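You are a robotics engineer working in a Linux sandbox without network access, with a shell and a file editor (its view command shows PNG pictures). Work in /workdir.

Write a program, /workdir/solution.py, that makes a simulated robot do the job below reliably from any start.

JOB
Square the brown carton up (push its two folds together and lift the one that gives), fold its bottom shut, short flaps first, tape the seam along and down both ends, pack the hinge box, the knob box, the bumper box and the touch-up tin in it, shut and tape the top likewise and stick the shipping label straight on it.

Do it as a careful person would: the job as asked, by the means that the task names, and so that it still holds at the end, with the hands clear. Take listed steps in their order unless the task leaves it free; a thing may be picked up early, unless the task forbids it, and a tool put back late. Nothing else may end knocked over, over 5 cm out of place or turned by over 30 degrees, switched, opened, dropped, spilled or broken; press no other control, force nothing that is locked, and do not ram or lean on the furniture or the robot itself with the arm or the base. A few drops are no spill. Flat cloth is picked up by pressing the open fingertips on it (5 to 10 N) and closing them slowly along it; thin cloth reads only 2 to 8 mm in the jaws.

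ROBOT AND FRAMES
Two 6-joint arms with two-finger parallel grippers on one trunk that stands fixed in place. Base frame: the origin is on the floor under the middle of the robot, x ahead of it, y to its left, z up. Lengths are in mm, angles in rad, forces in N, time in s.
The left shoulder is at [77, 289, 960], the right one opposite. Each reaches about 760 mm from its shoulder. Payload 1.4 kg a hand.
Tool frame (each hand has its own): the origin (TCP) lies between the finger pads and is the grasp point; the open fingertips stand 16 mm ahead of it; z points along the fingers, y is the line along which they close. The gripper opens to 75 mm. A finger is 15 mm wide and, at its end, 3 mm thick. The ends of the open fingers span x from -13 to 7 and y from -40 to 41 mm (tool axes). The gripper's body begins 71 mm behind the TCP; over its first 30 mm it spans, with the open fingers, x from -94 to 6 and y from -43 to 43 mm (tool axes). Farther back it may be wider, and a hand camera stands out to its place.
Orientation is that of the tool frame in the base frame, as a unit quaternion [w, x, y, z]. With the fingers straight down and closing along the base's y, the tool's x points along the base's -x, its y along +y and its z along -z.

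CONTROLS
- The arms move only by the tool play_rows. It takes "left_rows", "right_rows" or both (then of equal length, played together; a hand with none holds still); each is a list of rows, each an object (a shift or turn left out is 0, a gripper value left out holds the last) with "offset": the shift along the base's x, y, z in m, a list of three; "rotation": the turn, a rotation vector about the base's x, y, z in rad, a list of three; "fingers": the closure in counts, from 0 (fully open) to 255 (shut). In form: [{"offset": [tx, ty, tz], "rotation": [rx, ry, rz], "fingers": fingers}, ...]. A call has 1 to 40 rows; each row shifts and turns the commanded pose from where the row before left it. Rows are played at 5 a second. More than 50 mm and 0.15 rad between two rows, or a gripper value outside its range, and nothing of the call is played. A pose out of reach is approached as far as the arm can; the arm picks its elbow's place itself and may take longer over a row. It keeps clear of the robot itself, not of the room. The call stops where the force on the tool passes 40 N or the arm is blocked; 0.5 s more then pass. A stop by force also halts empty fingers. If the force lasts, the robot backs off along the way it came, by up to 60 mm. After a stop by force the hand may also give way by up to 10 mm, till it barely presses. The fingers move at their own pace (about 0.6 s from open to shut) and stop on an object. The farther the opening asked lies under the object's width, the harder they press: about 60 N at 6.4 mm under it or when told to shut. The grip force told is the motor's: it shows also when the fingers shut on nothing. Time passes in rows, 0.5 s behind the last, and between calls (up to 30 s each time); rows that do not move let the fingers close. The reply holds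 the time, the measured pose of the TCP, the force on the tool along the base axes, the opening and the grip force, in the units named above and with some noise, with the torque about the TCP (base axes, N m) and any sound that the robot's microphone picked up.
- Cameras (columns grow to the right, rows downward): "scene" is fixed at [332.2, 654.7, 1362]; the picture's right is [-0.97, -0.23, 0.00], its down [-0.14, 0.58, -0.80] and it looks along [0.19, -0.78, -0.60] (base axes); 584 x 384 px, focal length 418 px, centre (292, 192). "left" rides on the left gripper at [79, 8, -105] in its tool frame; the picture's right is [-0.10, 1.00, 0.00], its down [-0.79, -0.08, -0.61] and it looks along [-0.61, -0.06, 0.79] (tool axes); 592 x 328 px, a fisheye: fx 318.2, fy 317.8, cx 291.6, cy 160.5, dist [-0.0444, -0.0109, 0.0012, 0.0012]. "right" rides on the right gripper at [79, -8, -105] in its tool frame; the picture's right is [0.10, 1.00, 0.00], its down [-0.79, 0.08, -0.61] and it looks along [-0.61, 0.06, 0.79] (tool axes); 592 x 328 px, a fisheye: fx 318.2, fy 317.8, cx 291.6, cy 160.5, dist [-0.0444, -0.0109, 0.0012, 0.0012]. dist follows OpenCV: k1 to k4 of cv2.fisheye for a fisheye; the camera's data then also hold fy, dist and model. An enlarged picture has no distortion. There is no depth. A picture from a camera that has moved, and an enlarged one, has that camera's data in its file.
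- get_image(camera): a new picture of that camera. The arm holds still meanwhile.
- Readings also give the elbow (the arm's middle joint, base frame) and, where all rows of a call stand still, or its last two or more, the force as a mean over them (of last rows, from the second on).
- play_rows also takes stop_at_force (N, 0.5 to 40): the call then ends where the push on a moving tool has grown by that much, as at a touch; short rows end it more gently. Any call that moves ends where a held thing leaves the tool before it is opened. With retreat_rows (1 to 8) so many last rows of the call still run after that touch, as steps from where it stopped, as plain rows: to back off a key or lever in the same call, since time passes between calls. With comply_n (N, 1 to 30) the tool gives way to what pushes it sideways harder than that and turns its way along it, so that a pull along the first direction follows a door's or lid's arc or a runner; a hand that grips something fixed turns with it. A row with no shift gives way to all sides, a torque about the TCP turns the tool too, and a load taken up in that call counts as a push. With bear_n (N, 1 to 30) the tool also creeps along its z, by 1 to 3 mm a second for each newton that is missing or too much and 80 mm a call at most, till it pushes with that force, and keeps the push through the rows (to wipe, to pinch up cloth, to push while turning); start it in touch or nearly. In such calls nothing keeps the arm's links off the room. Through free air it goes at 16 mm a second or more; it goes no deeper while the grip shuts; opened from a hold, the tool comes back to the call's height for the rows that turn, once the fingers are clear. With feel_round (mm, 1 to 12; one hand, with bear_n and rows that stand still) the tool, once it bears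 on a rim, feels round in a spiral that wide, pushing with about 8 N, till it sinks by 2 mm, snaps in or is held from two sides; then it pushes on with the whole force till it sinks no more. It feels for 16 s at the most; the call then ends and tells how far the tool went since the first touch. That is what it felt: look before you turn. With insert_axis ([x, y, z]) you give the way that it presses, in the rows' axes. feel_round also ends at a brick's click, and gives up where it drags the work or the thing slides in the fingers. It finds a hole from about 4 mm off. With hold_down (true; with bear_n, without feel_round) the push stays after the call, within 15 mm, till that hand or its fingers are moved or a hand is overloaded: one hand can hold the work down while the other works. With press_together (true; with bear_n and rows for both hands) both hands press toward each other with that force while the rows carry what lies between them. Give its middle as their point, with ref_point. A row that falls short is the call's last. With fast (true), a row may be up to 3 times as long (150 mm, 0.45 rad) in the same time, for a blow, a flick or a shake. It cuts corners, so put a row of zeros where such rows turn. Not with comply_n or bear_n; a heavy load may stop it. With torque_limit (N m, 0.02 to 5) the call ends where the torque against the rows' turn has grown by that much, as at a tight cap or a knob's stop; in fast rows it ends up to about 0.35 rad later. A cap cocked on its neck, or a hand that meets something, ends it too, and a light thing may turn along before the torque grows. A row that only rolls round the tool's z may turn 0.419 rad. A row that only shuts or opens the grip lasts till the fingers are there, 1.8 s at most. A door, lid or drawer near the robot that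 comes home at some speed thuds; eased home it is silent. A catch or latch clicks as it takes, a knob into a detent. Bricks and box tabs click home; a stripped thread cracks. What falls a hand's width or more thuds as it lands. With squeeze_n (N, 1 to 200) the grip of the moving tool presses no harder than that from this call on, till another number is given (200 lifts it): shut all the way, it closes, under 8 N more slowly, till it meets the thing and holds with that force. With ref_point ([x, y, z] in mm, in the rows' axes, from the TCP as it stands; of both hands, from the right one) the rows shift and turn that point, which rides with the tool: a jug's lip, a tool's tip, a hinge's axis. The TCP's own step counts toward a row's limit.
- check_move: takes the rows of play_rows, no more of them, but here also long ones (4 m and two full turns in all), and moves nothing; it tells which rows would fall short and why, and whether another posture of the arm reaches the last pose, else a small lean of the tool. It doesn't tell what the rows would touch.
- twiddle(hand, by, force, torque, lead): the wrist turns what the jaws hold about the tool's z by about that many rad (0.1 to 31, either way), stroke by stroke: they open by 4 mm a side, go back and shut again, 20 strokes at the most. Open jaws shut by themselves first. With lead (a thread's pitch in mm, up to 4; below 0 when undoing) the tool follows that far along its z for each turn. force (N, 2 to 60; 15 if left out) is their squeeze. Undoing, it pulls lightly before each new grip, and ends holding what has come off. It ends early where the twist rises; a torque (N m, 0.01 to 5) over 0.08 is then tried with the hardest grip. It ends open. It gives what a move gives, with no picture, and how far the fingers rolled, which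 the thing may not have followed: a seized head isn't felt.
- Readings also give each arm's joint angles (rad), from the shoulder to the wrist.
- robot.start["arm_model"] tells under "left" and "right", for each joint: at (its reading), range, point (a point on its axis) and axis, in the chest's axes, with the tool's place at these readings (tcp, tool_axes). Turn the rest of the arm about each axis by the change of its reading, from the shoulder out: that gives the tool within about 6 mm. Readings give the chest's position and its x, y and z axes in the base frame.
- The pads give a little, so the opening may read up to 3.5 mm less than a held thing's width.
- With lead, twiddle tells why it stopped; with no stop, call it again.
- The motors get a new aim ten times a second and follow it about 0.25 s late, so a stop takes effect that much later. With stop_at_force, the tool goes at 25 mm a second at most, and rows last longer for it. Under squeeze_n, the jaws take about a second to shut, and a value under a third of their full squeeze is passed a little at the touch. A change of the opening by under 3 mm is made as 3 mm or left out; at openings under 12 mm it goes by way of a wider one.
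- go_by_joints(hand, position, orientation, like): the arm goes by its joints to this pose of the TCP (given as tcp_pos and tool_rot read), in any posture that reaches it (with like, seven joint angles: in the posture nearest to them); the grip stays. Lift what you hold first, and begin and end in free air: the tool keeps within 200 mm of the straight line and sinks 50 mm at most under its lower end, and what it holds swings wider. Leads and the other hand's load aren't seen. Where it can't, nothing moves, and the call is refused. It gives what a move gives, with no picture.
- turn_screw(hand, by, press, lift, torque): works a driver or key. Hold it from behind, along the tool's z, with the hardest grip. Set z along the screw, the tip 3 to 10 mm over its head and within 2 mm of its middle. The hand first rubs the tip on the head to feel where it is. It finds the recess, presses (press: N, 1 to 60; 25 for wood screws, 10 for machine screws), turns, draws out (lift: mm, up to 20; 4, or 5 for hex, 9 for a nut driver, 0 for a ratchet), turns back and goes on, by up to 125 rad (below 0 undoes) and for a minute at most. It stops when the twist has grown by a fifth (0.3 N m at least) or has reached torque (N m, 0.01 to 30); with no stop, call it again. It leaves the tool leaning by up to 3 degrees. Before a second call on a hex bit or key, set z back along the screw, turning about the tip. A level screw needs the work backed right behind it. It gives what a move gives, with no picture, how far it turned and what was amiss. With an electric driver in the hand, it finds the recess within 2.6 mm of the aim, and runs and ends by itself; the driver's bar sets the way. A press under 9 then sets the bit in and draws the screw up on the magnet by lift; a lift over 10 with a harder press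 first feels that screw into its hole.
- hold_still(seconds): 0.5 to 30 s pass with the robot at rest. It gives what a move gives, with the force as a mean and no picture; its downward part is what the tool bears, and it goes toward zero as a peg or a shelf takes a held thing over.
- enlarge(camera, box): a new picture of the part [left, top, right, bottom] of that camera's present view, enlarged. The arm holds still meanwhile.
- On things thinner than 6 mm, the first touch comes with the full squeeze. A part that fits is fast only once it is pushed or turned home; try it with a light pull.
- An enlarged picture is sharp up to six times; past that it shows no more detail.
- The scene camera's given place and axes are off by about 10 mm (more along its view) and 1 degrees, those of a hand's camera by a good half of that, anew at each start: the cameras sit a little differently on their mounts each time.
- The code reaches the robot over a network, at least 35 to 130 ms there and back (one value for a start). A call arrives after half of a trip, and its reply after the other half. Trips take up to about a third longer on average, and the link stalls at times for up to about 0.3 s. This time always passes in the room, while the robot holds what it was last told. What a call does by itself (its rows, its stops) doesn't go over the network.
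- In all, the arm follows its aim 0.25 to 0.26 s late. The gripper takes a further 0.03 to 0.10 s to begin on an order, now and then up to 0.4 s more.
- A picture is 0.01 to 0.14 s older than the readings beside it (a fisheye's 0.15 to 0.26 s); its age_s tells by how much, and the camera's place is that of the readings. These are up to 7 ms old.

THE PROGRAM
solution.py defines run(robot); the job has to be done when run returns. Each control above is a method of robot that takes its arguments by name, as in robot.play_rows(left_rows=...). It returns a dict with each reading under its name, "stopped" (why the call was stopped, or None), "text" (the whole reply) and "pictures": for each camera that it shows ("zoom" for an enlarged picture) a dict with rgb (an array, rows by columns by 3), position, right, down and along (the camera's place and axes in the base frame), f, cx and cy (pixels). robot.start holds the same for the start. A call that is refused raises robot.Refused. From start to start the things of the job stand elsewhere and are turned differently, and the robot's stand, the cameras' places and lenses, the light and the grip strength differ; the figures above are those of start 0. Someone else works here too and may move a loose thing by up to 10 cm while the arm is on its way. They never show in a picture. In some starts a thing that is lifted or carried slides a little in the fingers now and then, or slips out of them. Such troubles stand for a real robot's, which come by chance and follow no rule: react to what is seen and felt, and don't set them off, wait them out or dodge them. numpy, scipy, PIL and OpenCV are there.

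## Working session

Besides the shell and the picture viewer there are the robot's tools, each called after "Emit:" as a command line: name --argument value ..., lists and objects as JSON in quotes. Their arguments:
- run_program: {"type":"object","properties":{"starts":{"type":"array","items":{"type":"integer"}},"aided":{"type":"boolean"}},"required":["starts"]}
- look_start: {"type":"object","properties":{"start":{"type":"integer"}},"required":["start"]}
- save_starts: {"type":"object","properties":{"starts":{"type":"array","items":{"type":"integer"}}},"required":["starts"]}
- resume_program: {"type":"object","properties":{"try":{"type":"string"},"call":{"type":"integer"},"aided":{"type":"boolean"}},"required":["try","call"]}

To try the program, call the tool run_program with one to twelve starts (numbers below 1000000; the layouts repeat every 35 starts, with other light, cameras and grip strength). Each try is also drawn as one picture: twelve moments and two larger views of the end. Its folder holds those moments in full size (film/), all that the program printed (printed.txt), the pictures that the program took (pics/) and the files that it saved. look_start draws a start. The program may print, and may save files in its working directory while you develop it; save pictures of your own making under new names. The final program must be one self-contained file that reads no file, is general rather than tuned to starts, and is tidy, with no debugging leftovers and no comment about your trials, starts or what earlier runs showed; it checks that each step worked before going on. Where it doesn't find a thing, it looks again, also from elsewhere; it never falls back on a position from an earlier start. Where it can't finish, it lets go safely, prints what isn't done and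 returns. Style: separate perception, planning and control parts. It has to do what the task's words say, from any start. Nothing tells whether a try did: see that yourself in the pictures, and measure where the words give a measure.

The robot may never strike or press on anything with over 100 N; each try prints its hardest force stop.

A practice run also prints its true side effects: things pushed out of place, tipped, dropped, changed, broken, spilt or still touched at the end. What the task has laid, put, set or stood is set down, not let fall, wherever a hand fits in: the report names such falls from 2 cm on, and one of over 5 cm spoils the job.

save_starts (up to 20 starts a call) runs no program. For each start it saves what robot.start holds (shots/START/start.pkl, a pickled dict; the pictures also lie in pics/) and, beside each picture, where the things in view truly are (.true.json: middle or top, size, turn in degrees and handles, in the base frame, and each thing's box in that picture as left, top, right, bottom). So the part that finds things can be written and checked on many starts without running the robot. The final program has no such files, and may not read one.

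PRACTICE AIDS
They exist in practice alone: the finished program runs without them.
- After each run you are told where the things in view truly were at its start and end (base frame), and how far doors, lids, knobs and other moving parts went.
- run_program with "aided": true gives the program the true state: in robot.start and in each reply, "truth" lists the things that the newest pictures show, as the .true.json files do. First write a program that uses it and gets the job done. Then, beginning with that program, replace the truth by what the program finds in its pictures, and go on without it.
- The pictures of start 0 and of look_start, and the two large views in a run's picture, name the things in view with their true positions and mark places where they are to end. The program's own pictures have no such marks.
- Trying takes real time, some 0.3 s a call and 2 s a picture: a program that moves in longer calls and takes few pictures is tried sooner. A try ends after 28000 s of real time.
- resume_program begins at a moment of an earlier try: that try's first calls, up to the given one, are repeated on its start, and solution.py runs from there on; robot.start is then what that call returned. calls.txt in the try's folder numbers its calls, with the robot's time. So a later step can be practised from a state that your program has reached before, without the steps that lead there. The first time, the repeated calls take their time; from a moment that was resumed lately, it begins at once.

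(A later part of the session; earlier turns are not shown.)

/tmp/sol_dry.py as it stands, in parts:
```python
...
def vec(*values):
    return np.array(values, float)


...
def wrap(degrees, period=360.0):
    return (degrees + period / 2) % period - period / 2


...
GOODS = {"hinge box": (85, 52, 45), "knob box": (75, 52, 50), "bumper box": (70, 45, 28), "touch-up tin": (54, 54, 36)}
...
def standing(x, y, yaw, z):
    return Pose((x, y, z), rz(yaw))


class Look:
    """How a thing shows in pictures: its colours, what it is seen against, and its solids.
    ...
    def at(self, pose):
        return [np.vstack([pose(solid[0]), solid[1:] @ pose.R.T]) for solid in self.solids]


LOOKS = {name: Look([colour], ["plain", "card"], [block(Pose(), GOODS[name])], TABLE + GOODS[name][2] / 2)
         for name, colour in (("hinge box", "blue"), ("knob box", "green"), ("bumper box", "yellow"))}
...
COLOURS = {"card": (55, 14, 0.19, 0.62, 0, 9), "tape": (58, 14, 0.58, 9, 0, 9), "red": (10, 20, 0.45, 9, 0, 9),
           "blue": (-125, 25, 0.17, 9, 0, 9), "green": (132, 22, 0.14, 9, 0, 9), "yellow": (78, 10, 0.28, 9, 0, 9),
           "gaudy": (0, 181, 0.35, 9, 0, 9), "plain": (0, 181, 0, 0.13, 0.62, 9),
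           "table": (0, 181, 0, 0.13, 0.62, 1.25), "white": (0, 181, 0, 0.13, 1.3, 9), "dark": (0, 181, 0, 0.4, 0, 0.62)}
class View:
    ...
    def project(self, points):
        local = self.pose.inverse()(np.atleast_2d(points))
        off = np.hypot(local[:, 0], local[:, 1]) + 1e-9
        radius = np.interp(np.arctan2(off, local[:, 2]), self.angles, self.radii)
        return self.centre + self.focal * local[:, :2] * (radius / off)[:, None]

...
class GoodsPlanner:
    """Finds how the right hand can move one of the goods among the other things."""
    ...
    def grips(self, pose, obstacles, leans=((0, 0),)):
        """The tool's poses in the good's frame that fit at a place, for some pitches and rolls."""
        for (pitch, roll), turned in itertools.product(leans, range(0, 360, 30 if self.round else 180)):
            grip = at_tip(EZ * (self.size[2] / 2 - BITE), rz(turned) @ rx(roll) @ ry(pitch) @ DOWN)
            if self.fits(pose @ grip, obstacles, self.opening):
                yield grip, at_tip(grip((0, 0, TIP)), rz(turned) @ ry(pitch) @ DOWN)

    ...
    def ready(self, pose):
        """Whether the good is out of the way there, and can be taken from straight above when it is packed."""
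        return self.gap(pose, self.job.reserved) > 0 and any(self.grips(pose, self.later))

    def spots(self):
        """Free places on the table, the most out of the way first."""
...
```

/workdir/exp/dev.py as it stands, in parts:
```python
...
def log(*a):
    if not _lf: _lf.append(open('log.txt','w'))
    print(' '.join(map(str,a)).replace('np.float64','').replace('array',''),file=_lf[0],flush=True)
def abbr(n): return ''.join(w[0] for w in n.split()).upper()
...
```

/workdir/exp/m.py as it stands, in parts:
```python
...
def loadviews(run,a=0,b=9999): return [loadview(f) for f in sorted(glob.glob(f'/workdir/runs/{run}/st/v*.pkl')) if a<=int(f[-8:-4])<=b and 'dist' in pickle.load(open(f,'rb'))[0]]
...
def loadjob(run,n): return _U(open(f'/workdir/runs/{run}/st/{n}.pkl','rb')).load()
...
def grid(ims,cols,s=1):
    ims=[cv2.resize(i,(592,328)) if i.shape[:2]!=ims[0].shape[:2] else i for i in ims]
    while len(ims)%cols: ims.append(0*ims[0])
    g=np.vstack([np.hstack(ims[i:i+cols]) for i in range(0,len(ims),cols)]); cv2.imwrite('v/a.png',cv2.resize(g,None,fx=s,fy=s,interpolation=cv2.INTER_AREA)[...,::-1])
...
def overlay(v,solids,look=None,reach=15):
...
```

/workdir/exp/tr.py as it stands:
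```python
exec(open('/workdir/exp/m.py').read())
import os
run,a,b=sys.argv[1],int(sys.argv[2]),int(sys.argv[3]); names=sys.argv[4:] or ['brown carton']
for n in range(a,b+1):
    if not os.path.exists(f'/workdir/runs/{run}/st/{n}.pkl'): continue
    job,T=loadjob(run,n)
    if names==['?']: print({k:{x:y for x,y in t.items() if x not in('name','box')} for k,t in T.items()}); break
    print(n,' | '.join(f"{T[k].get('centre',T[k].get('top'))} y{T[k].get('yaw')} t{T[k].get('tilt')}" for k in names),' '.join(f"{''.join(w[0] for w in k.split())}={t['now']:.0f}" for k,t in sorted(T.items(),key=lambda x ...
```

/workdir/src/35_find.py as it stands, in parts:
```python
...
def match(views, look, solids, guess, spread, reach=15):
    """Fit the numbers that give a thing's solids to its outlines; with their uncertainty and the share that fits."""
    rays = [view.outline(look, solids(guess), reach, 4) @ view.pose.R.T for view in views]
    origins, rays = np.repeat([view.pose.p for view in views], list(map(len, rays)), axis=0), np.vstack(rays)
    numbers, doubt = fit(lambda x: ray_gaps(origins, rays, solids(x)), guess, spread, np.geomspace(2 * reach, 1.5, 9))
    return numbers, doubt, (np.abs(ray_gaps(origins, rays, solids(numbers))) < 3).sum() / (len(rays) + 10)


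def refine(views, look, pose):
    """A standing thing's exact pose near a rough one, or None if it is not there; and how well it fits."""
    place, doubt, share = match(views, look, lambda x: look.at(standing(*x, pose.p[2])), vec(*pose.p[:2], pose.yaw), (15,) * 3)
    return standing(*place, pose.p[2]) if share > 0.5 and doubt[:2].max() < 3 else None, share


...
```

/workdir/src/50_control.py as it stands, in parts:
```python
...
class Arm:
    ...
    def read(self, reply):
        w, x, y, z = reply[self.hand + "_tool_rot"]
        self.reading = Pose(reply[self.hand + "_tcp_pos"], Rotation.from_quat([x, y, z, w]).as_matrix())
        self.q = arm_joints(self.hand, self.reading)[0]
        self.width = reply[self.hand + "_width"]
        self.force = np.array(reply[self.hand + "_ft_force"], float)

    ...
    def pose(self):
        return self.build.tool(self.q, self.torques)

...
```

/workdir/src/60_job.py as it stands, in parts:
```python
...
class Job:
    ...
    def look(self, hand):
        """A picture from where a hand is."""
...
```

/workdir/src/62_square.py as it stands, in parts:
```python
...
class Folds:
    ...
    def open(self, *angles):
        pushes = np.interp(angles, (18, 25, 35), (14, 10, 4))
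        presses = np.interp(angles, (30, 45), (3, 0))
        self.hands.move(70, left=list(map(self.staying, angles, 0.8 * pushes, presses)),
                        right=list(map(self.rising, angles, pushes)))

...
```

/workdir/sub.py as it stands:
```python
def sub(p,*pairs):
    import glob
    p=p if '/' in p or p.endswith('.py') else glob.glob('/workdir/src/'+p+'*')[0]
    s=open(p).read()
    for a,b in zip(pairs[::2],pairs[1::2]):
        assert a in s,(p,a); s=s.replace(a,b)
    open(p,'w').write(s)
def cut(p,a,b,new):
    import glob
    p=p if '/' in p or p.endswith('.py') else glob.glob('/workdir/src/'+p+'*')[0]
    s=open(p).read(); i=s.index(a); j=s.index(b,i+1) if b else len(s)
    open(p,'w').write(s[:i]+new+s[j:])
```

```bash
cd /workdir && sed -n 14,60p exp/m.py | cut -c1-260; sed -n 1,150p src/35_find.py; python3 exp/tr.py 070_start57 436 640 "bumper box" | awk '{k=$2$3$4$5; if(k!=p) print; p=k}'
```

```text
log=print
class _U(pickle.Unpickler):
    def persistent_load(s,i): return None
    def find_class(s,m,n): return globals()[n] if n in globals() and not m.startswith(('numpy','scipy')) else super().find_class(m,n)
def loadjob(run,n): return _U(open(f'/workdir/runs/{run}/st/{n}.pkl','rb')).load()
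def surveyed(k):
    run=f'066_start{k}'; job,T=loadjob(run,72); vs=loadviews(run,0,72)
    for v in vs:
        if v.posture is not None:
            v.width=75; v.blockers=job.hands[OTHER[v.camera]].spheres+(0,0,0,12); v.ride(job.hands[v.camera].build,6)
    return job,vs,T
KS=[4,12,14,17,22,24,26,28,29,30]
def grid(ims,cols,s=1):
    ims=[cv2.resize(i,(592,328)) if i.shape[:2]!=ims[0].shape[:2] else i for i in ims]
    while len(ims)%cols: ims.append(0*ims[0])
    g=np.vstack([np.hstack(ims[i:i+cols]) for i in range(0,len(ims),cols)]); cv2.imwrite('v/a.png',cv2.resize(g,None,fx=s,fy=s,interpolation=cv2.INTER_AREA)[...,::-1])
def gauge_of(job,k):
    f=flat_truth(truths(k)); return Pose((*job.place[:2],0),rz(job.place[2]))@Pose((*f[:2],0),rz(f[2])).inverse()
def tp(T,n,g): t=T[n]; return g@Pose(t['centre'],rz(t['yaw']))
def crops(vs,look,solids,rad=70,size=160,reach=15):
    out=[]; c=np.mean([s[0] for s in solids],0)
    for v in vs:
        px=v.project(c)[0]
        if not(0<px[0]<v.rgb.shape[1] and 0<px[1]<v.rgb.shape[0]): continue
        r=rad*v.focal[0]/np.linalg.norm(c-v.pose.p); s=size/2/r
        M=np.array([[s,0,size/2-s*px[0]],[0,s,size/2-s*px[1]]])
        W=lambda im,f=cv2.INTER_LINEAR: cv2.warpAffine(im,M,(size,size),flags=f)
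        if W(v.hidden).mean()>0.9: continue
        im=W(v.rgb).copy()
        for m,col in ((v.hidden,(90,90,90)),(v.blots(look.colours),(255,0,255))):
            cv2.drawContours(im,cv2.findContours((W(m*255)>127).astype(np.uint8),cv2.RETR_LIST,cv2.CHAIN_APPROX_NONE)[0],-1,col,1)
        uv=np.mgrid[:size,:size][::-1].reshape(2,-1).T
        inside=(ray_gaps(v.pose.p,v.rays((uv-M[:,2])/s)@v.pose.R.T,solids)<0).reshape(size,size).astype(np.uint8)
        cv2.drawContours(im,cv2.findContours(inside,cv2.RETR_LIST,cv2.CHAIN_APPROX_NONE)[0],-1,(0,255,255),1)
        ra=v.outline(look,solids,reach,4)
        if len(ra):
            for p in v.project(v.pose(ra*100))*s+M[:,2]: cv2.circle(im,tuple(map(int,p.round())),1,(255,0,0),-1)
        cv2.putText(im,str(v.n),(2,12),0,0.4,(255,255,0)); out.append(im)
    return out
class Eyes: pass
def overlay(v,solids,look=None,reach=15):
    im=v.rgb.copy(); uv=np.mgrid[:328:2,:592:2][::-1].reshape(2,-1).T
    inside=cv2.resize((ray_gaps(v.pose.p,v.rays(uv)@v.pose.R.T,solids)<0).reshape(164,296).astype(np.uint8),(592,328))
    cv2.drawContours(im,cv2.findContours(inside,cv2.RETR_LIST,cv2.CHAIN_APPROX_NONE)[0],-1,(0,255,255),1)
    ra=v.outline(look or LOOKS['carton'],solids,reach,4)
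    if len(ra):
        for p in v.project(v.pose(ra*100)): cv2.circle(im,tuple(map(int,p.round())),2,(255,0,0),-1)
# ----------------------------------------------------------------------------
# Perception: finding the things
# ----------------------------------------------------------------------------

CELL = 4.0
GRID = np.dstack(np.meshgrid(np.arange(130, 940, CELL), np.arange(-720, 760, CELL), indexing="ij"))


def from_above(view, image, height):
    """An image's values at the places of the grid, at a height; not a number where they are not seen."""
    pixels = view.project(np.column_stack([GRID.reshape(-1, 2), np.full(GRID.size // 2, height)]))
    return sampled(np.where(view.hidden, np.nan, image), pixels).reshape(GRID.shape[:2])


def steepness(view, height):
    """For each place at a height: 1 if it is seen from straight above, less if aslant."""
    return 1 / (1 + ((GRID - view.pose.p[:2]) ** 2).sum(2) / (view.pose.p[2] - height) ** 2)


def within(pose, distance):
    return np.linalg.norm(GRID - pose.p[:2], axis=2) < distance


def table_map(views, look, height):
    """For each place at a height: from 1 where all views show a thing's colours to -1 where they show its backdrop."""
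    votes = []
    for view in views:
        image = np.where(view.blots(look.colours), 1.0, -2.0 * view.mask(*look.backdrop))
        votes.append(np.nan_to_num(from_above(view, image, height)) * steepness(view, height) ** 2)
    return (np.sum(votes, 0) / (np.abs(votes).sum(0) + 0.1)).astype(np.float32)


def best_place(votes, look, yaws, allowed=True):
    """The x, y and yaw at which a thing covers most votes and has fewest round it, and a score of up to 1."""
    half = int(max(np.linalg.norm(np.abs(solid).sum(0)[:2]) for solid in look.solids) / CELL) + 6
    offsets = np.mgrid[-half:half + 1, -half:half + 1, :1].reshape(3, -1).T * CELL
    found = []
    for yaw in yaws:
        gaps = ray_gaps(offsets, np.tile(unit((1e-3, 2e-3, -1)), (len(offsets), 1)), look.at(Pose(R=rz(yaw))))
        inside, around = gaps < 0, np.abs(gaps - 16) < 8
        weights = (2 * inside / inside.sum() - around / around.sum()).reshape(2 * half + 1, -1) / 3
        score = np.where(allowed, cv2.filter2D(votes, -1, weights, borderType=cv2.BORDER_REPLICATE), -1)
        found.append((score.max(), *GRID.reshape(-1, 2)[score.argmax()], yaw))
    score, *place = max(found)
    return vec(*place), score


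def match(views, look, solids, guess, spread, reach=15):
    """Fit the numbers that give a thing's solids to its outlines; with their uncertainty and the share that fits."""
    rays = [view.outline(look, solids(guess), reach, 4) @ view.pose.R.T for view in views]
    origins, rays = np.repeat([view.pose.p for view in views], list(map(len, rays)), axis=0), np.vstack(rays)
    numbers, doubt = fit(lambda x: ray_gaps(origins, rays, solids(x)), guess, spread, np.geomspace(2 * reach, 1.5, 9))
    return numbers, doubt, (np.abs(ray_gaps(origins, rays, solids(numbers))) < 3).sum() / (len(rays) + 10)


def refine(views, look, pose):
    """A standing thing's exact pose near a rough one, or None if it is not there; and how well it fits."""
    place, doubt, share = match(views, look, lambda x: look.at(standing(*x, pose.p[2])), vec(*pose.p[:2], pose.yaw), (15,) * 3)
    return standing(*place, pose.p[2]) if share > 0.5 and doubt[:2].max() < 3 else None, share


def locate(views, look, allowed=True):
    """The pose of a thing that stands on the table, or None, and how well it fits: the best of several likely places."""
    votes, found = table_map(views, look, look.height + look.solids[0][0, 2]), {0: (None, 0)}
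    for _ in range(3):
        place, score = best_place(votes, look, range(-look.period // 2, look.period // 2, 10), allowed)
        if score < 0.4:
            break
        rough = standing(*place, look.height)
        pose, share = refine(views, look, rough)
        log("   LOC", place, round(score, 2), round(share, 2))
        if pose:
            found[score + share] = pose, share
        allowed = allowed & ~within(rough, 50)
    return found[max(found)]


def clear_of(boxes):
    """The places of the grid that lie clear of some boxes."""
    cells = np.column_stack([GRID.reshape(-1, 2), np.tile((TABLE + 5, 0), (GRID.size // 2, 1))])
    return (box_gaps(cells, boxes) > 24).reshape(GRID.shape[:2])


def light_steps(views):
    """How the light on grey things changes along x and along y, in the table's plane."""
    total, seen = 0, 0.05
    for view in views:
        steps = np.gradient(from_above(view, np.where(view.depth < 0.2, np.log(view.light), np.nan), TABLE))
        weights = np.isfinite(steps) * steepness(view, TABLE)
        total, seen = total + np.nan_to_num(np.clip(steps, -0.1, 0.1)) * weights, seen + weights
    return (10 * total / seen).astype(np.float32)


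def find_table(steps):
    """The x of the table's near edge and the y of its left edge, beyond which the lighter floor shows."""
    xs, ys = GRID[:, 0, 0], GRID[0, :, 1]
    near = xs[np.argmax(ndimage.uniform_filter1d(np.maximum(-steps[0], 0).mean(1), 3) * (xs < 450))]
    return near, ys[np.argmax(ndimage.uniform_filter1d(np.median(steps[1][xs > near], 0), 3) * (ys > 300))]


def find_leaflet(steps, edge):
    """The middle of the light line on which the leaflet stands on the table."""
    foot = Look([], [], [block(Pose(), (12, LEAFLET[1], 1))])
    place, _ = best_place(steps[0] - np.median(steps[0], 1, keepdims=True), foot, range(-30, 31, 2), GRID[..., 0] > edge + 250)
    return standing(*place, TABLE)


def find_clutter(views, edge, known):
    """Boxes round what else stands, or could not be seen, on the right of the table."""
    strange = table_map(views, Look(["card", "gaudy"], ["plain", "dark"]), TABLE + 30) > -0.1
    strange &= clear_of(known) & (GRID[..., 0] > edge + 20) & (GRID[..., 1] < -250)
    strange = cv2.morphologyEx(strange.astype(np.uint8), cv2.MORPH_OPEN, np.ones((4, 4)))
    boxes = []
    for column, row, columns, rows, _ in cv2.connectedComponentsWithStats(strange)[2][1:]:
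        size = CELL * vec(rows, columns)
        boxes.append((Pose((*GRID[row, column] + (size - CELL) / 2, TABLE)), (*size, 2 * CLUTTER_HEIGHT)))
    return boxes


def carton_shifts(views, carton):
    """Rough guesses at the x, y and yaw by which the carton is off, the likelier ones first."""
    yield np.zeros(3)
    yield match(views, LOOKS["carton"], lambda x: [block(*carton.nudged(*x).hull)], (0, 0, 0), (60, 60, 15), 60)[0]
    middle, size = carton.hull
    look = Look(["card"], ["plain"], [block(Pose(R=middle.R), size)])
    (*place, yaw), _ = best_place(table_map(views, look, middle.p[2]), look, range(-54, 55, 9), within(middle, 220))
    yield vec(*(place - carton.nudged(0, 0, yaw).hull[0].p[:2]), yaw)


def fit_carton(views, carton):
    """The carton's place and angles near what is expected, and the share of its outline that fits."""
    def shaped(x):
        return Carton(carton.nudged(*x[:3]).pose, carton.corner + x[3], carton.lower, carton.upper + x[4:])

    flat = carton.corner < 10
    spread = np.r_[15, 15, 5, 0.1 if flat or carton.lower.any() else 5, [0.1 if flat else 10] * 4]
    fits = [match(views, LOOKS["carton"], lambda x: shaped(x).solids, np.r_[shift, np.zeros(5)], spread)
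            for shift in carton_shifts(views, carton)]
    numbers, doubt, share = max(fits, key=lambda found: found[2])
    log("   FC", numbers, doubt, [round(f[2], 2) for f in fits], shaped(numbers).corner, shaped(numbers).upper)
    found = shaped(numbers)
    lying, hollow = abs(found.pose.R[2, 2]) < 0.5, evenness(views, found) < 0.4
    odd = found.corner > 80 and (hollow if lying else not hollow and found.upper.max() < 25)
    return found, share * (doubt[:2].max() < 3) - 0.25 * odd


def evenness(views, carton):
    """How evenly lit the top of the carton's place is: near 1 for a wall, far less for an opening."""
    middle, size = carton.hull
    top = standing(*middle.p[:2], middle.yaw, middle.p[2] + np.abs(middle.R[2]) @ size / 2)
437 [626.0, -98.0, 754.0] y13.0 t0 
441 [505.0, -130.0, 754.0] y62.0 t0 
442 [504.0, -131.0, 754.0] y62.0 t0 
461 [477.0, -104.0, 754.0] y39.0 t0 
516 [490.0, -114.0, 754.0] y32.0 t0 
```

```bash
cd /workdir && cat > exp/b57.py <<'E'
exec(open('/workdir/exp/m.py').read())
run='070_start57'; ims=[]
for a,b in ((462,473),(622,636)):
    vs=loadviews(run,a,b); job,T=loadjob(run,vs[-1].n); look=LOOKS['bumper box']; last=job.things['bumper box']
    print([v.n for v in vs],last.p,last.yaw,T['bumper box']['centre'],job.carton.pose.p,job.carton.pose.yaw,job.edge,job.places)
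    for k in range(1,len(vs)+1):
        p,s=refine(vs[:k],look,last); print(k,p and (p.p,p.yaw),s,match(vs[:k], look, lambda x: look.at(standing(*x, last.p[2])), vec(*last.p[:2], last.yaw), (15,) * 3)[:2])
    ims+=[overlay(v,look.at(last),look) for v in vs[:4]]
grid(ims,2,0.9)
E
python3 exp/b57.py; sed -n '/^def work_places/,$p' src/47_planplaces.py
```

```text
[465, 468, 471] [ 482.33 -105.67  754.  ] 36.33323245910071 [477.0, -104.0, 754.0] [404.17  47.61 876.7 ] 31.12293517109799 334.0 {'flat': array([434., 170.]), 'turn': array([434.,  55.]), 'tape': array([416.,  45.]), 'pack': array([412.,  25.])}
1 None 0.0 (array([ 482.33, -105.67,   36.33]), array([15., 15., 15.]))
2 None 0.09090909090909091 (array([ 482.8 , -105.32,   36.54]), array([ 9.92, 12.47, 14.2 ]))
3 None 0.09090909090909091 (array([ 482.8 , -105.32,   36.54]), array([ 9.92, 12.47, 14.2 ]))
[624, 627, 630, 633, 636] [ 482.33 -105.67  754.  ] 36.33323245910071 [490.0, -114.0, 754.0] [412.84  27.56 792.55] 113.90153410291568 334.0 {'flat': array([434., 170.]), 'turn': array([434.,  55.]), 'tape': array([416.,  45.]), 'pack': array([412.,  25.])}
1 None 0.16666666666666666 (array([ 485.86, -103.02,   36.96]), array([ 9.55, 12.22, 14.68]))
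2 None 0.16666666666666666 (array([ 485.86, -103.02,   36.96]), array([ 9.55, 12.22, 14.68]))
3 None 0.16666666666666666 (array([ 485.86, -103.02,   36.96]), array([ 9.55, 12.22, 14.68]))
4 None 0.16666666666666666 (array([ 485.86, -103.02,   36.96]), array([ 9.55, 12.22, 14.68]))
5 None 0.45454545454545453 (array([ 494.72, -116.1 ,   37.73]), array([1.82, 3.99, 8.46]))
def work_places(edge, gun, leaflet):
    """Where the carton is opened, turned, packed and taped, and the room that this takes on the table."""
    least = np.clip(leaflet[0] - 205, 385, 412)
    x, y = max(least, edge + 100), np.clip(gun[1] - 360 - 0.4 * max(0, edge - 290), -15, 55)
    near = max(least, edge + 75)
    places = {"flat": vec(x, y + 115), "turn": vec(x, y), "tape": vec(max(least + 4, edge + 45), 45),
              "pack": vec(near, min(y, np.interp(near, (412, 450), (25, 0))))}
    reserved = [(Pose((x, y + 30, TABLE)), (296, 430, 300)), (Pose((x + 27, y, TABLE)), (125, 556, 300))]
    return places, reserved


def gun_grip(job, poses, grips=FORWARD_GRIPS):
    """The first of some grips with which the left hand can take the gun at all of some places, or None."""
    arm, obstacles = copy.copy(job.hands.left), job.surroundings("tape gun") + job.carton.panels
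    arm.prepare((0, 0, 0), 65)
    for grip in grips:
        if all(ease(arm, pose @ tool, job.hands.right.spheres, obstacles) > 0.5
               for pose in poses for tool in (grip, grip @ OVER_GUN, grip.shifted(25 * EZ))):
            return grip
    return None


def gun_park(job):
    """A place near the gun's own, out of the carton's way, where its handle can be gripped either way round; or None."""
    home, others, spheres = job.things["tape gun"], job.surroundings("tape gun") + job.carton.panels, gun_spheres()

    def merit(pose):
        room = min(box_gaps(placed(pose, spheres), job.reserved).min(), 40)
        return room - 0.08 * np.linalg.norm(pose.p - home.p) - 0.1 * abs(pose.yaw - home.yaw)

    poses = [standing(x, y, yaw, home.p[2]) for x in np.arange(300, 640, 20) for yaw in range(-90, 1, 10)
             for y in np.arange(job.left_edge - 50, 280, -20)]
    poses = [pose for pose in poses if pose(ROLL)[0] > job.edge + 55 and pose(ROLL)[1] < job.left_edge - 55]
    for pose in sorted(poses, key=merit, reverse=True):
        if (box_gaps(placed(pose, spheres), others).min() > 12
                and gun_grip(job, [pose], [BACKWARD_GRIP]) and gun_grip(job, [home, pose])):
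            return pose
    return None


def flat_route(job):
    """Places through which the flat carton slides to where it is opened, or a part of that way."""
    start, goal = job.carton.pose, lying_carton(*job.places["flat"], -90).pose
    share = 1 / np.ceil(start.gap(goal)[1] / 0.9 + 1e-3)
    size = job.carton.hull[1] - 10
    rim = np.array([(*size * (x, 0, z) / 2, 5) for x in np.linspace(-1, 1, 13) for z in np.linspace(-1, 1, 9)
                    if max(abs(x), abs(z)) == 1])
    others, route = job.surroundings() + FIXTURES[1:], [start]
    for part in np.linspace(0, share, 5)[1:]:
        pose = start.blend(goal, part)

        def room(shift):
            return min(box_gaps(placed(pose.shifted((*shift, 0)), rim), others).min(), 12) / 12 - shift @ shift / 4000

        route.append(pose.shifted((*climb(room, 2, 60)[0] * (part < 1), 0)))
    return [job.carton.moved(pose) for pose in route]
```

View /workdir/v/a.png

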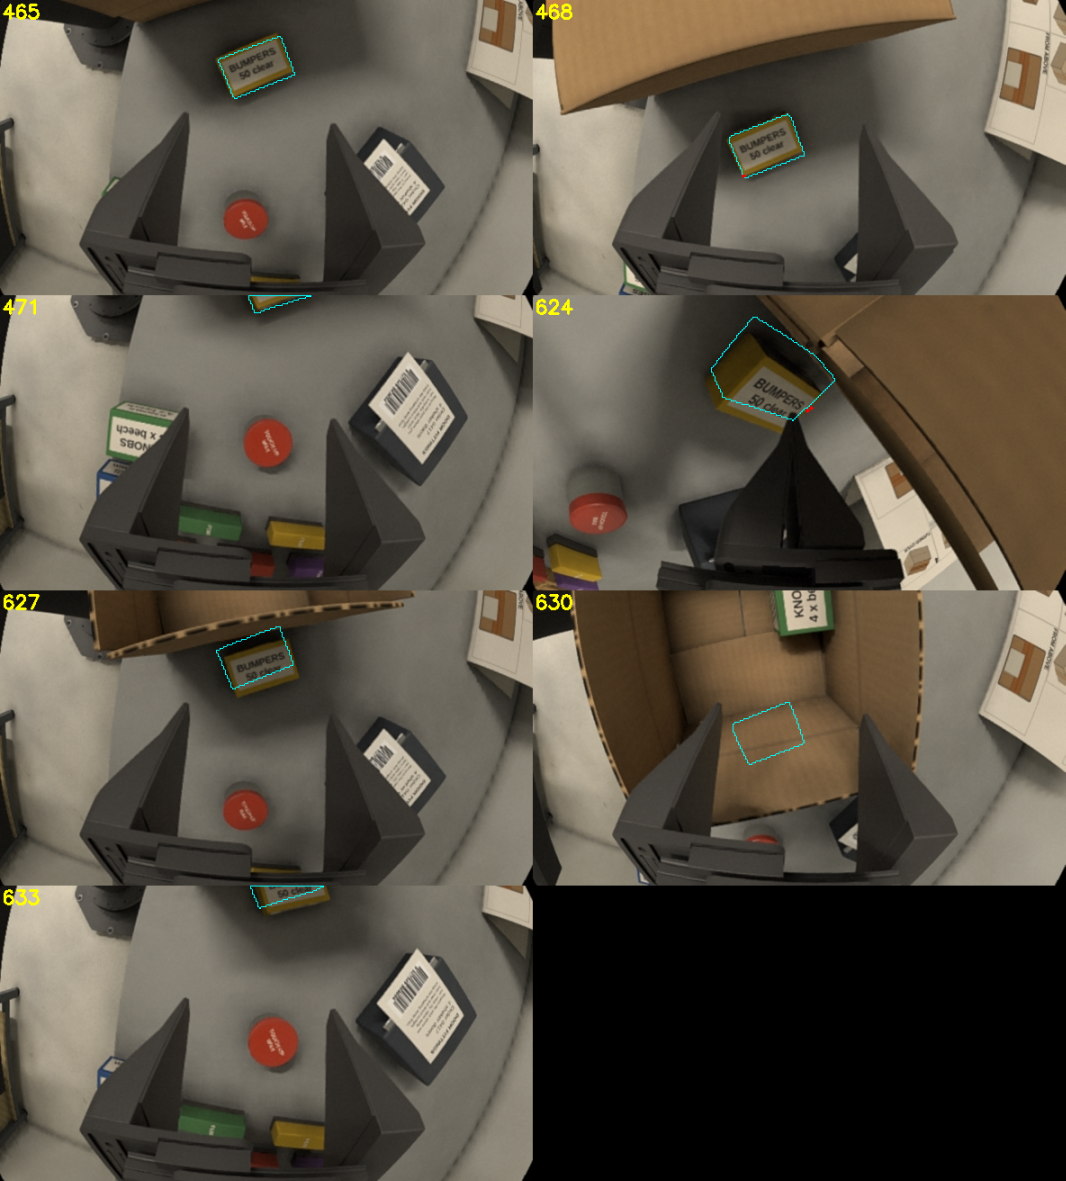

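```bash
cd /workdir && cat src/30_see.py
```

```text
# ----------------------------------------------------------------------------
# Perception: pictures, colours and outlines
# ----------------------------------------------------------------------------

# A tint is log(red / green) and log(green / blue), taken against the table's grey, and so is the light.
# A colour is a sector of tints and a range of light: hue and its spread (degrees), then the ranges of depth and light.
COLOURS = {"card": (55, 14, 0.19, 0.62, 0, 9), "tape": (58, 14, 0.58, 9, 0, 9), "red": (10, 20, 0.45, 9, 0, 9),
           "blue": (-125, 25, 0.17, 9, 0, 9), "green": (132, 22, 0.14, 9, 0, 9), "yellow": (78, 10, 0.28, 9, 0, 9),
           "gaudy": (0, 181, 0.35, 9, 0, 9), "plain": (0, 181, 0, 0.13, 0.62, 9),
           "table": (0, 181, 0, 0.13, 0.62, 1.25), "white": (0, 181, 0, 0.13, 1.3, 9), "dark": (0, 181, 0, 0.4, 0, 0.62)}


class View:
    """One picture of a hand's camera, with its lens and its place."""

    def __init__(self, picture, camera):
        self.camera, self.rgb = camera, picture["rgb"]
        self.pose = Pose(picture["position"], Rotation.from_matrix(
            np.column_stack([picture["right"], picture["down"], picture["along"]])).as_matrix())
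        self.focal = vec(picture["f"], picture.get("fy", picture["f"]))
        self.centre = vec(picture["cx"], picture["cy"])
        self.angles = np.linspace(0, 1.3, 400)
        self.radii = self.angles * np.polyval([*picture["dist"][::-1], 1], self.angles ** 2)
        self.colour = cv2.GaussianBlur(self.rgb.astype(np.float32), (0, 0), 0.7) + 4
        tint, green = -np.diff(np.log(self.colour), axis=2), self.colour[..., 1]
        pixels = self.project([(x, y, TABLE) for x in range(340, 700, 12) for y in range(-520, 480, 12)])
        sample = np.column_stack([sampled(image, pixels) for image in (tint[..., 0], tint[..., 1], green)])
        grey = sample[(np.linalg.norm(sample[:, :2] - (0.02, 0.08), axis=1) < 0.19) & (np.abs(sample[:, 2] - 150) < 75)]
        grey = np.median(grey, axis=0) if len(grey) > 20 else vec(0.02, 0.1, 125)
        self.depth, self.hue = cv2.cartToPolar(tint[..., 0] - grey[0], tint[..., 1] - grey[1], angleInDegrees=True)
        self.light = green / grey[2]
        self.hidden = np.zeros(self.depth.shape, np.uint8)
        self.posture = self.width = self.blockers = None

    def project(self, points):
        local = self.pose.inverse()(np.atleast_2d(points))
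        off = np.hypot(local[:, 0], local[:, 1]) + 1e-9
        radius = np.interp(np.arctan2(off, local[:, 2]), self.angles, self.radii)
        return self.centre + self.focal * local[:, :2] * (radius / off)[:, None]

    def rays(self, pixels):
        """Unit directions of pixels, in the camera's axes."""
        plane = (np.atleast_2d(pixels) - self.centre) / self.focal
        radius = np.hypot(*plane.T) + 1e-9
        angle = np.interp(radius, self.radii, self.angles)
        return np.column_stack([plane * (np.sin(angle) / radius)[:, None], np.cos(angle)])

    def hide(self, spheres):
        """Mark what lies behind spheres as not seen."""
        local = self.pose.inverse()(spheres[:, :3])
        for pixel, point, radius in zip(self.project(spheres[:, :3]), local, spheres[:, 3]):
            if point[2] > radius:
                size = self.focal[0] * radius / np.linalg.norm(point)
                cv2.circle(self.hidden, tuple(map(int, pixel)), int(size * 1.1), 1, -1)

    def ride(self, build, margin):
        """Put a hand's picture in its place, and mark the hand and some pixels round it as not seen."""
        tool, width = build.tool(*self.posture), self.width
        self.pose = tool @ build.mount
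        self.hidden[:] = 0
        self.hide(self.blockers)
        body = list(itertools.product((-94, -20), np.linspace(-60, 60, 7), (-57, -100)))
        fingers = [[(x, side * (width / 2 + y), z) for z, xs, ys in ((16, (6.5, -9), (0, 3.5)), (-30, (6.5, -55), (0, 10)),
                                                                     (-66, (6.5, -94), (0, 29))) for x in xs for y in ys]
                   for side in (-1, 1)]
        for points in fingers + [body]:
            hull = cv2.convexHull(self.project(tool(points)).astype(np.int32))
            cv2.fillConvexPoly(self.hidden, hull, 1)
            cv2.polylines(self.hidden, [hull], True, 1, 2 * margin)

    def mask(self, *colours):
        """Where the picture shows one of the colours."""
        found = [(np.abs(wrap(self.hue - hue)) < spread) & (self.depth >= pale) & (self.depth < deep)
                 & (self.light > dark) & (self.light < light)
                 for hue, spread, pale, deep, dark, light in map(COLOURS.get, colours)]
        return np.any(found, axis=0) & (self.hidden == 0)

    def blots(self, colours):
        """The blots of some colours; but for those of card, they are filled out over any print."""
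        if "card" in colours:
            return cv2.morphologyEx(self.mask(*colours).astype(np.uint8), cv2.MORPH_OPEN, np.ones((3, 3)))
        filled = np.zeros_like(self.hidden)
        for colour in colours:
            mask = cv2.morphologyEx(self.mask(colour).astype(np.uint8), cv2.MORPH_CLOSE, np.ones((3, 3)))
            for contour in cv2.findContours(mask, cv2.RETR_EXTERNAL, cv2.CHAIN_APPROX_NONE)[0]:
                if len(contour) > 20:
                    cv2.fillConvexPoly(filled, cv2.convexHull(contour), 1)
        return filled

    def patch(self, colours, solids, reach):
        """The blots that lie mostly within some mm of the solids."""
        mask = self.blots(colours)
        count, labels = cv2.connectedComponents(mask)
        rows, columns = (index[::7] for index in np.nonzero(mask))
        near = ray_gaps(self.pose.p, self.rays(np.column_stack([columns, rows])) @ self.pose.R.T, solids) < reach
        return (np.bincount(labels[rows, columns], near - 0.5, count) > 0)[labels]

    def outline(self, look, solids, reach, spacing):
        """Rays, in the camera's axes, along the border of a thing where it stands clear against its backdrop."""
        soft = cv2.GaussianBlur(self.patch(look.colours, solids, reach).astype(np.float32), (0, 0), 1.5)
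        contours, _ = cv2.findContours((soft > 0.5).astype(np.uint8), cv2.RETR_LIST, cv2.CHAIN_APPROX_NONE)
        points = np.vstack([c[::spacing, 0] for c in contours if len(c) > 25] + [np.zeros((0, 2))])
        outward = np.column_stack([sampled(soft, points - step) - sampled(soft, points + step) for step in np.eye(2)])
        outward /= np.linalg.norm(outward, axis=1, keepdims=True) + 1e-9
        own, backdrop = self.mask(*look.colours), self.mask(*look.backdrop)
        clear = np.min([sampled(mask, points + k * outward) for mask, k in ((own, -1.5), (backdrop, 3.5), (backdrop, 5))], 0)
        depths = np.array([sampled(self.depth, points + k * outward) for k in range(-2, 5)])
        share = np.clip((depths[:6] - depths[6]) / np.maximum(depths[0] - depths[6], 0.01), 0, 1)
        shift = np.where(depths[0] - depths[6] > 0.14, share.sum(0) - 2.5, 0.5)
        return self.rays((points + shift[:, None] * outward)[clear > 0.5])


def sampled(image, pixels):
    """An image's values at pixels (column, row); not a number beyond its border."""
    return ndimage.map_coordinates(image, np.asarray(pixels).T[::-1], float, order=1, cval=np.nan)


def ray_gaps(origins, directions, solids):
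    """By how much (mm) each ray passes outside the nearest solid; below 0 it goes through one."""
    gaps = np.full(len(directions), np.inf)
    moments = cross(directions, origins)
    for solid in solids:
        edges, count = solid[1:], len(solid) - 1
        lever = np.abs(cross(solid[0], edges) @ directions.T - edges @ moments.T)
        bulk = np.abs(cross(edges[:, None], edges).reshape(-1, 3) @ directions.T).reshape(count, count, -1).sum(1)
        scale = np.sqrt(np.maximum((edges ** 2).sum(1)[:, None] - (edges @ directions.T) ** 2, 1e-9))
        gaps = np.minimum(gaps, ((lever - bulk) / scale).max(0))
    return gaps


def fit(residuals, guess, spread, scales=(12, 8, 5, 3, 2, 1.5, 1.5), start=None):
    """Robust least squares near a guess, ever stricter; gives the estimate and its uncertainty."""
    guess, spread = np.array(guess, float), np.array(spread, float)
    x = np.zeros(len(guess)) if start is None else (start - guess) / spread
    for scale in scales:
        errors = residuals(guess + x * spread)
        slopes = np.array([residuals(guess + (x + step) * spread) - errors for step in np.eye(len(x)) / 100]) * 100
        weighted = slopes / (1 + (errors / scale) ** 2) ** 2 / (scale + 1) ** 2
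        information = weighted @ slopes.T + np.eye(len(x))
        x = x - np.linalg.solve(information, weighted @ errors + x)
    return guess + x * spread, spread * np.sqrt(np.diag(np.linalg.inv(information)))
```

```bash
cd /workdir && grep -n "LOOKS" -A16 src/20_things.py | sed -n 1,30p; cat > exp/b57b.py <<'E'
exec(open('/workdir/exp/m.py').read())
run='070_start57'
for n in (465,624,627):
    v=loadviews(run,n,n)[0]; c=v.project(v.T['bumper box']['centre'])[0].astype(int)
    print(n)
    for a in (v.light,v.depth): print(np.round(a[c[1],c[0]-90:c[0]+91:10],2))
    print(v.hue[c[1],c[0]-90:c[0]+91:10].round())
E
python3 exp/b57b.py
```

```text
48:LOOKS = {name: Look([colour], ["plain", "card"], [block(Pose(), GOODS[name])], TABLE + GOODS[name][2] / 2)
49-         for name, colour in (("hinge box", "blue"), ("knob box", "green"), ("bumper box", "yellow"))}
50:LOOKS["touch-up tin"] = Look(["red"], ["plain", "card", "blue"], [drum(Pose((0, 0, 13.5)), 27, 9)], TABLE + 18, 10)
51:LOOKS["carton"] = Look(["card"], ["plain"])
52:LOOKS["label"] = Look(["white"], ["table", "dark", "card", "tape"], [block(Pose(), LABEL)], TABLE + FEEDER[2])
53:LOOKS["tape gun"] = Look(["tape", "red"], ["plain"], height=TABLE + 29, period=360,
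54-                         solids=[drum(Pose(ROLL), 53, 47), block(Pose((-87.6, -17, 0.7)), (128, 20, 27))])
55-
56-# The boxes that a thing takes up, in its own frame.
57-BULK = {name: [(Pose(), size)] for name, size in GOODS.items()}
58-BULK["label"] = [(Pose((26, 0, -FEEDER[2] / 2)), FEEDER), (Pose(), LABEL)]
59-BULK["tape gun"] = [(Pose((-88, -17, 0)), (130, 24, 30)), (Pose(ROLL), (104, 104, 58)),
60-                    (Pose((115, -32, 0), rz(-35)), (84, 44, 58))]
61-
62-
63-def bulk(name, pose):
64-    return [(pose @ part, size) for part, size in BULK[name]]
65-
66-
67-def gun_spheres():
68-    """The tape gun's bulk in its own frame, whose x runs from the handle to the head."""
69-    roll = [(32 + 28 * cosd(angle), 7 + 28 * sind(angle), 0, 32) for angle in range(0, 360, 60)]
465
[0.61 0.52 0.51 0.49 0.44 0.35 0.86 0.91 0.52 0.55 0.91 0.7  0.89 0.71 0.43 0.5  0.54 0.56 0.56]
[0.03 0.04 0.05 0.05 0.05 0.2  0.23 0.09 0.1  0.11 0.09 0.09 0.09 0.76 0.04 0.05 0.04 0.05 0.03]
[61. 68. 88. 96. 80. 74. 72. 64. 62. 73. 69. 69. 58. 77. 64. 73. 94. 98. 81.]
624
[0.56 0.53 0.44 0.43 0.46 0.44 0.58 0.92 0.44 0.71 0.8  0.86 0.77 0.6  0.18 0.4  0.42 0.39 0.34]
[0.03 0.05 0.09 1.26 1.22 1.24 1.33 0.15 0.12 0.06 0.09 0.1  0.31 1.09 1.   0.07 0.05 0.37 0.41]
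[71. 64. 81. 80. 80. 80. 81. 68. 68. 58. 63. 63. 71. 79. 76. 65. 74. 59. 58.]
627
[0.49 0.41 0.4  0.38 0.34 0.22 0.7  0.63 0.52 0.43 0.81 0.8  0.83 0.61 0.41 0.5  0.53 0.55 0.62]
[0.03 0.05 0.06 0.07 0.07 0.08 0.35 0.1  0.13 0.11 0.1  0.1  0.1  0.9  0.09 0.05 0.04 0.03 0.01]
[59. 51. 69. 73. 80. 68. 72. 70. 65. 66. 66. 62. 62. 78. 93. 83. 99. 70. 67.]
```

```bash
cd /workdir && cat > exp/sh.py <<'E'
exec(open('/workdir/exp/m.py').read())
COLOURS['shade']=(0,181,0,0.13,0.3,0.62)
rng=np.random.default_rng(0); R={}
for k in (57,55,39,67,49):
    run=f'070_start{k}'; vs=loadviews(run,75,720)
    for v in vs:
        job,_=loadjob(run,v.n)
        for name in list(GOODS)+['tape gun']:
            t=v.T.get(name if name!='tape gun' else 'red tape gun')
            if not t or name not in job.things or (name in GOODS and np.linalg.norm(job.things[name].p-t['centre'])>18): continue
            p0=job.things[name]; px=v.project(p0.p)[0]
            if not(40<px[0]<550 and 20<px[1]<230) or np.linalg.norm(p0.p-v.pose.p)>420: continue
            g=standing(*(p0.p[:2]+rng.normal(0,4,2)),p0.yaw+rng.normal(0,3),p0.p[2])
            for var in (0,1):
                look=copy.copy(LOOKS[name]); look.backdrop=list(look.backdrop)+['shade']*var
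                p,s=refine([v],look,g)
                R.setdefault((name,var),[]).append((np.nan,np.nan,s) if p is None else (np.linalg.norm(p.p-p0.p),abs(wrap(p.yaw-p0.yaw,look.period)),s))
for key,r in sorted(R.items()):
    r=np.array(r); print(key,len(r),'found',np.isfinite(r[:,0]).mean().round(2),'err',np.nanpercentile(r[:,0],(50,90,99)).round(1),np.nanpercentile(r[:,1],(50,90,99)).round(1),'share',np.median(r[:,2]).round(2))
E
time python3 exp/sh.py
cat > exp/p57.py <<'E'
exec(open('/workdir/exp/m.py').read())
job,T=loadjob('070_start57',456); print({k:(p.p.round(),round(p.yaw)) for k,p in job.things.items()}); print([(p.p.round(),np.round(s)) for p,s in job.fixed+job.reserved])
g=GoodsPlanner(job,'bumper box')
leans = sorted(itertools.product(range(-48, 49, 12), (0, -9, 9)), key=lambda lean: abs(lean[0]) + 3 * abs(lean[1]))
print([(l,len(list(g.grips(g.pose,g.now,[l])))) for l in leans if any(g.grips(g.pose,g.now,[l]))])
sp=list(g.spots()); print(len(sp),[(*s.p[:2],round(s.yaw),g.ready(s)) for s in sp[::max(1,len(sp)//25)]])
E
python3 exp/p57.py | sed 's/np.float64//g; s/array//g'
```

```text
('bumper box', 0) 71 found 0.48 err [ 2.   5.2 11.3] [ 0.4  2.1 17.3] share 0.57
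('bumper box', 1) 71 found 0.9 err [ 3.  14.3 15.1] [ 1.2  5.2 17.3] share 0.78
('hinge box', 0) 42 found 0.71 err [ 1.9  9.9 12. ] [0.4 2.4 6.1] share 0.78
('hinge box', 1) 42 found 0.86 err [ 1.8  9.5 12.1] [0.4 1.9 5.8] share 0.85
('knob box', 0) 25 found 0.88 err [1.4 4.3 5.8] [0.2 1.  2. ] share 0.76
('knob box', 1) 25 found 0.96 err [1.5 4.4 5.6] [0.3 0.9 3.2] share 0.8
('tape gun', 0) 16 found 0.75 err [ 2.5  4.6 16. ] [0.4 0.5 0.7] share 0.69
('tape gun', 1) 16 found 0.94 err [ 2.6  5.1 15.8] [0.3 0.7 1. ] share 0.76
('touch-up tin', 0) 38 found 0.84 err [1.2 4.8 8. ] [2.4 4.3 4.9] share 0.71
('touch-up tin', 1) 38 found 0.87 err [1.2 5.4 8.8] [2.4 4.6 4.9] share 0.77
real	0m20.660s
user	0m18.394s
sys	0m2.236s
Traceback (most recent call last):
  File "/workdir/exp/p57.py", line 2, in <module>
    job,T=loadjob('070_start57',456); print({k:(p.p.round(),round(p.yaw)) for k,p in job.things.items()}); print([(p.p.round(),np.round(s)) for p,s in job.fixed+job.reserved])
          ~~~~~~~^^^^^^^^^^^^^^^^^^^
  File "<string>", line 18, in loadjob
FileNotFoundError: [Errno 2] No such file or directory: '/workdir/runs/070_start57/st/456.pkl'
```

```bash
cd /workdir && cat > /tmp/ed.py <<'E'
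from sub import *
sub('30','''"plain": (0, 181, 0, 0.13, 0.62, 9),
''','''"plain": (0, 181, 0, 0.13, 0.62, 9), "grey": (0, 181, 0, 0.13, 0.3, 9),
''')
sub('20','Look([colour], ["plain", "card"]','Look([colour], ["grey", "card"]','["plain", "card", "blue"]','["grey", "card", "blue"]','Look(["tape", "red"], ["plain"]','Look(["tape", "red"], ["grey"]')
E
PYTHONPATH=. python3 /tmp/ed.py; sed -i 's/,456)/,458)/' exp/p57.py; ls runs/070_start57/st/45*.pkl | tr '\n' ' '; python3 exp/p57.py | sed 's/np.float64//g; s/array//g'
```

```text
runs/070_start57/st/451.pkl runs/070_start57/st/452.pkl runs/070_start57/st/454.pkl runs/070_start57/st/455.pkl runs/070_start57/st/457.pkl runs/070_start57/st/458.pkl runs/070_start57/st/459.pkl {'bumper box': (([ 507., -131.,  754.]), 62), 'touch-up tin': (([ 515., -281.,  758.]), -5), 'label': (([ 663., -196.,  815.]), -23), 'hinge box': (([ 369., -380.,  762.]), 0), 'knob box': (([ 376., -302.,  765.]), 1), 'tape gun': (([521., 566., 769.]), -30)}
[(([934., 216., 850.]), ([100, 420, 297])), (([ 548., -608.,  740.]), ([368., 228.,  90.])), (([ 426., -456.,  740.]), ([84., 28., 90.])), (([ 456., -398.,  740.]), ([40., 24., 90.])), (([ 498., -398.,  740.]), ([36., 24., 90.])), (([ 538., -454.,  740.]), ([84., 32., 90.])), (([ 598., -396.,  740.]), ([92., 28., 90.])), (([ 628., -454.,  740.]), ([48., 24., 90.])), (([ 674., -454.,  740.]), ([36., 24., 90.])), (([434.,  85., 740.]), ([296, 430, 300])), (([461.,  55., 740.]), ([125, 556, 300]))]
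[((-12, 0), 1), ((-24, 0), 1), ((0, -9), 1), ((-36, 0), 1), ((-12, -9), 1), ((-12, 9), 1), ((-24, -9), 1), ((-24, 9), 1), ((-36, 9), 1)]
4 [((568.0), (-188.0), 60, False), ((568.0), (-188.0), -120, False), ((568.0), (-172.0), 0, False), ((568.0), (-172.0), 180, False)]
```

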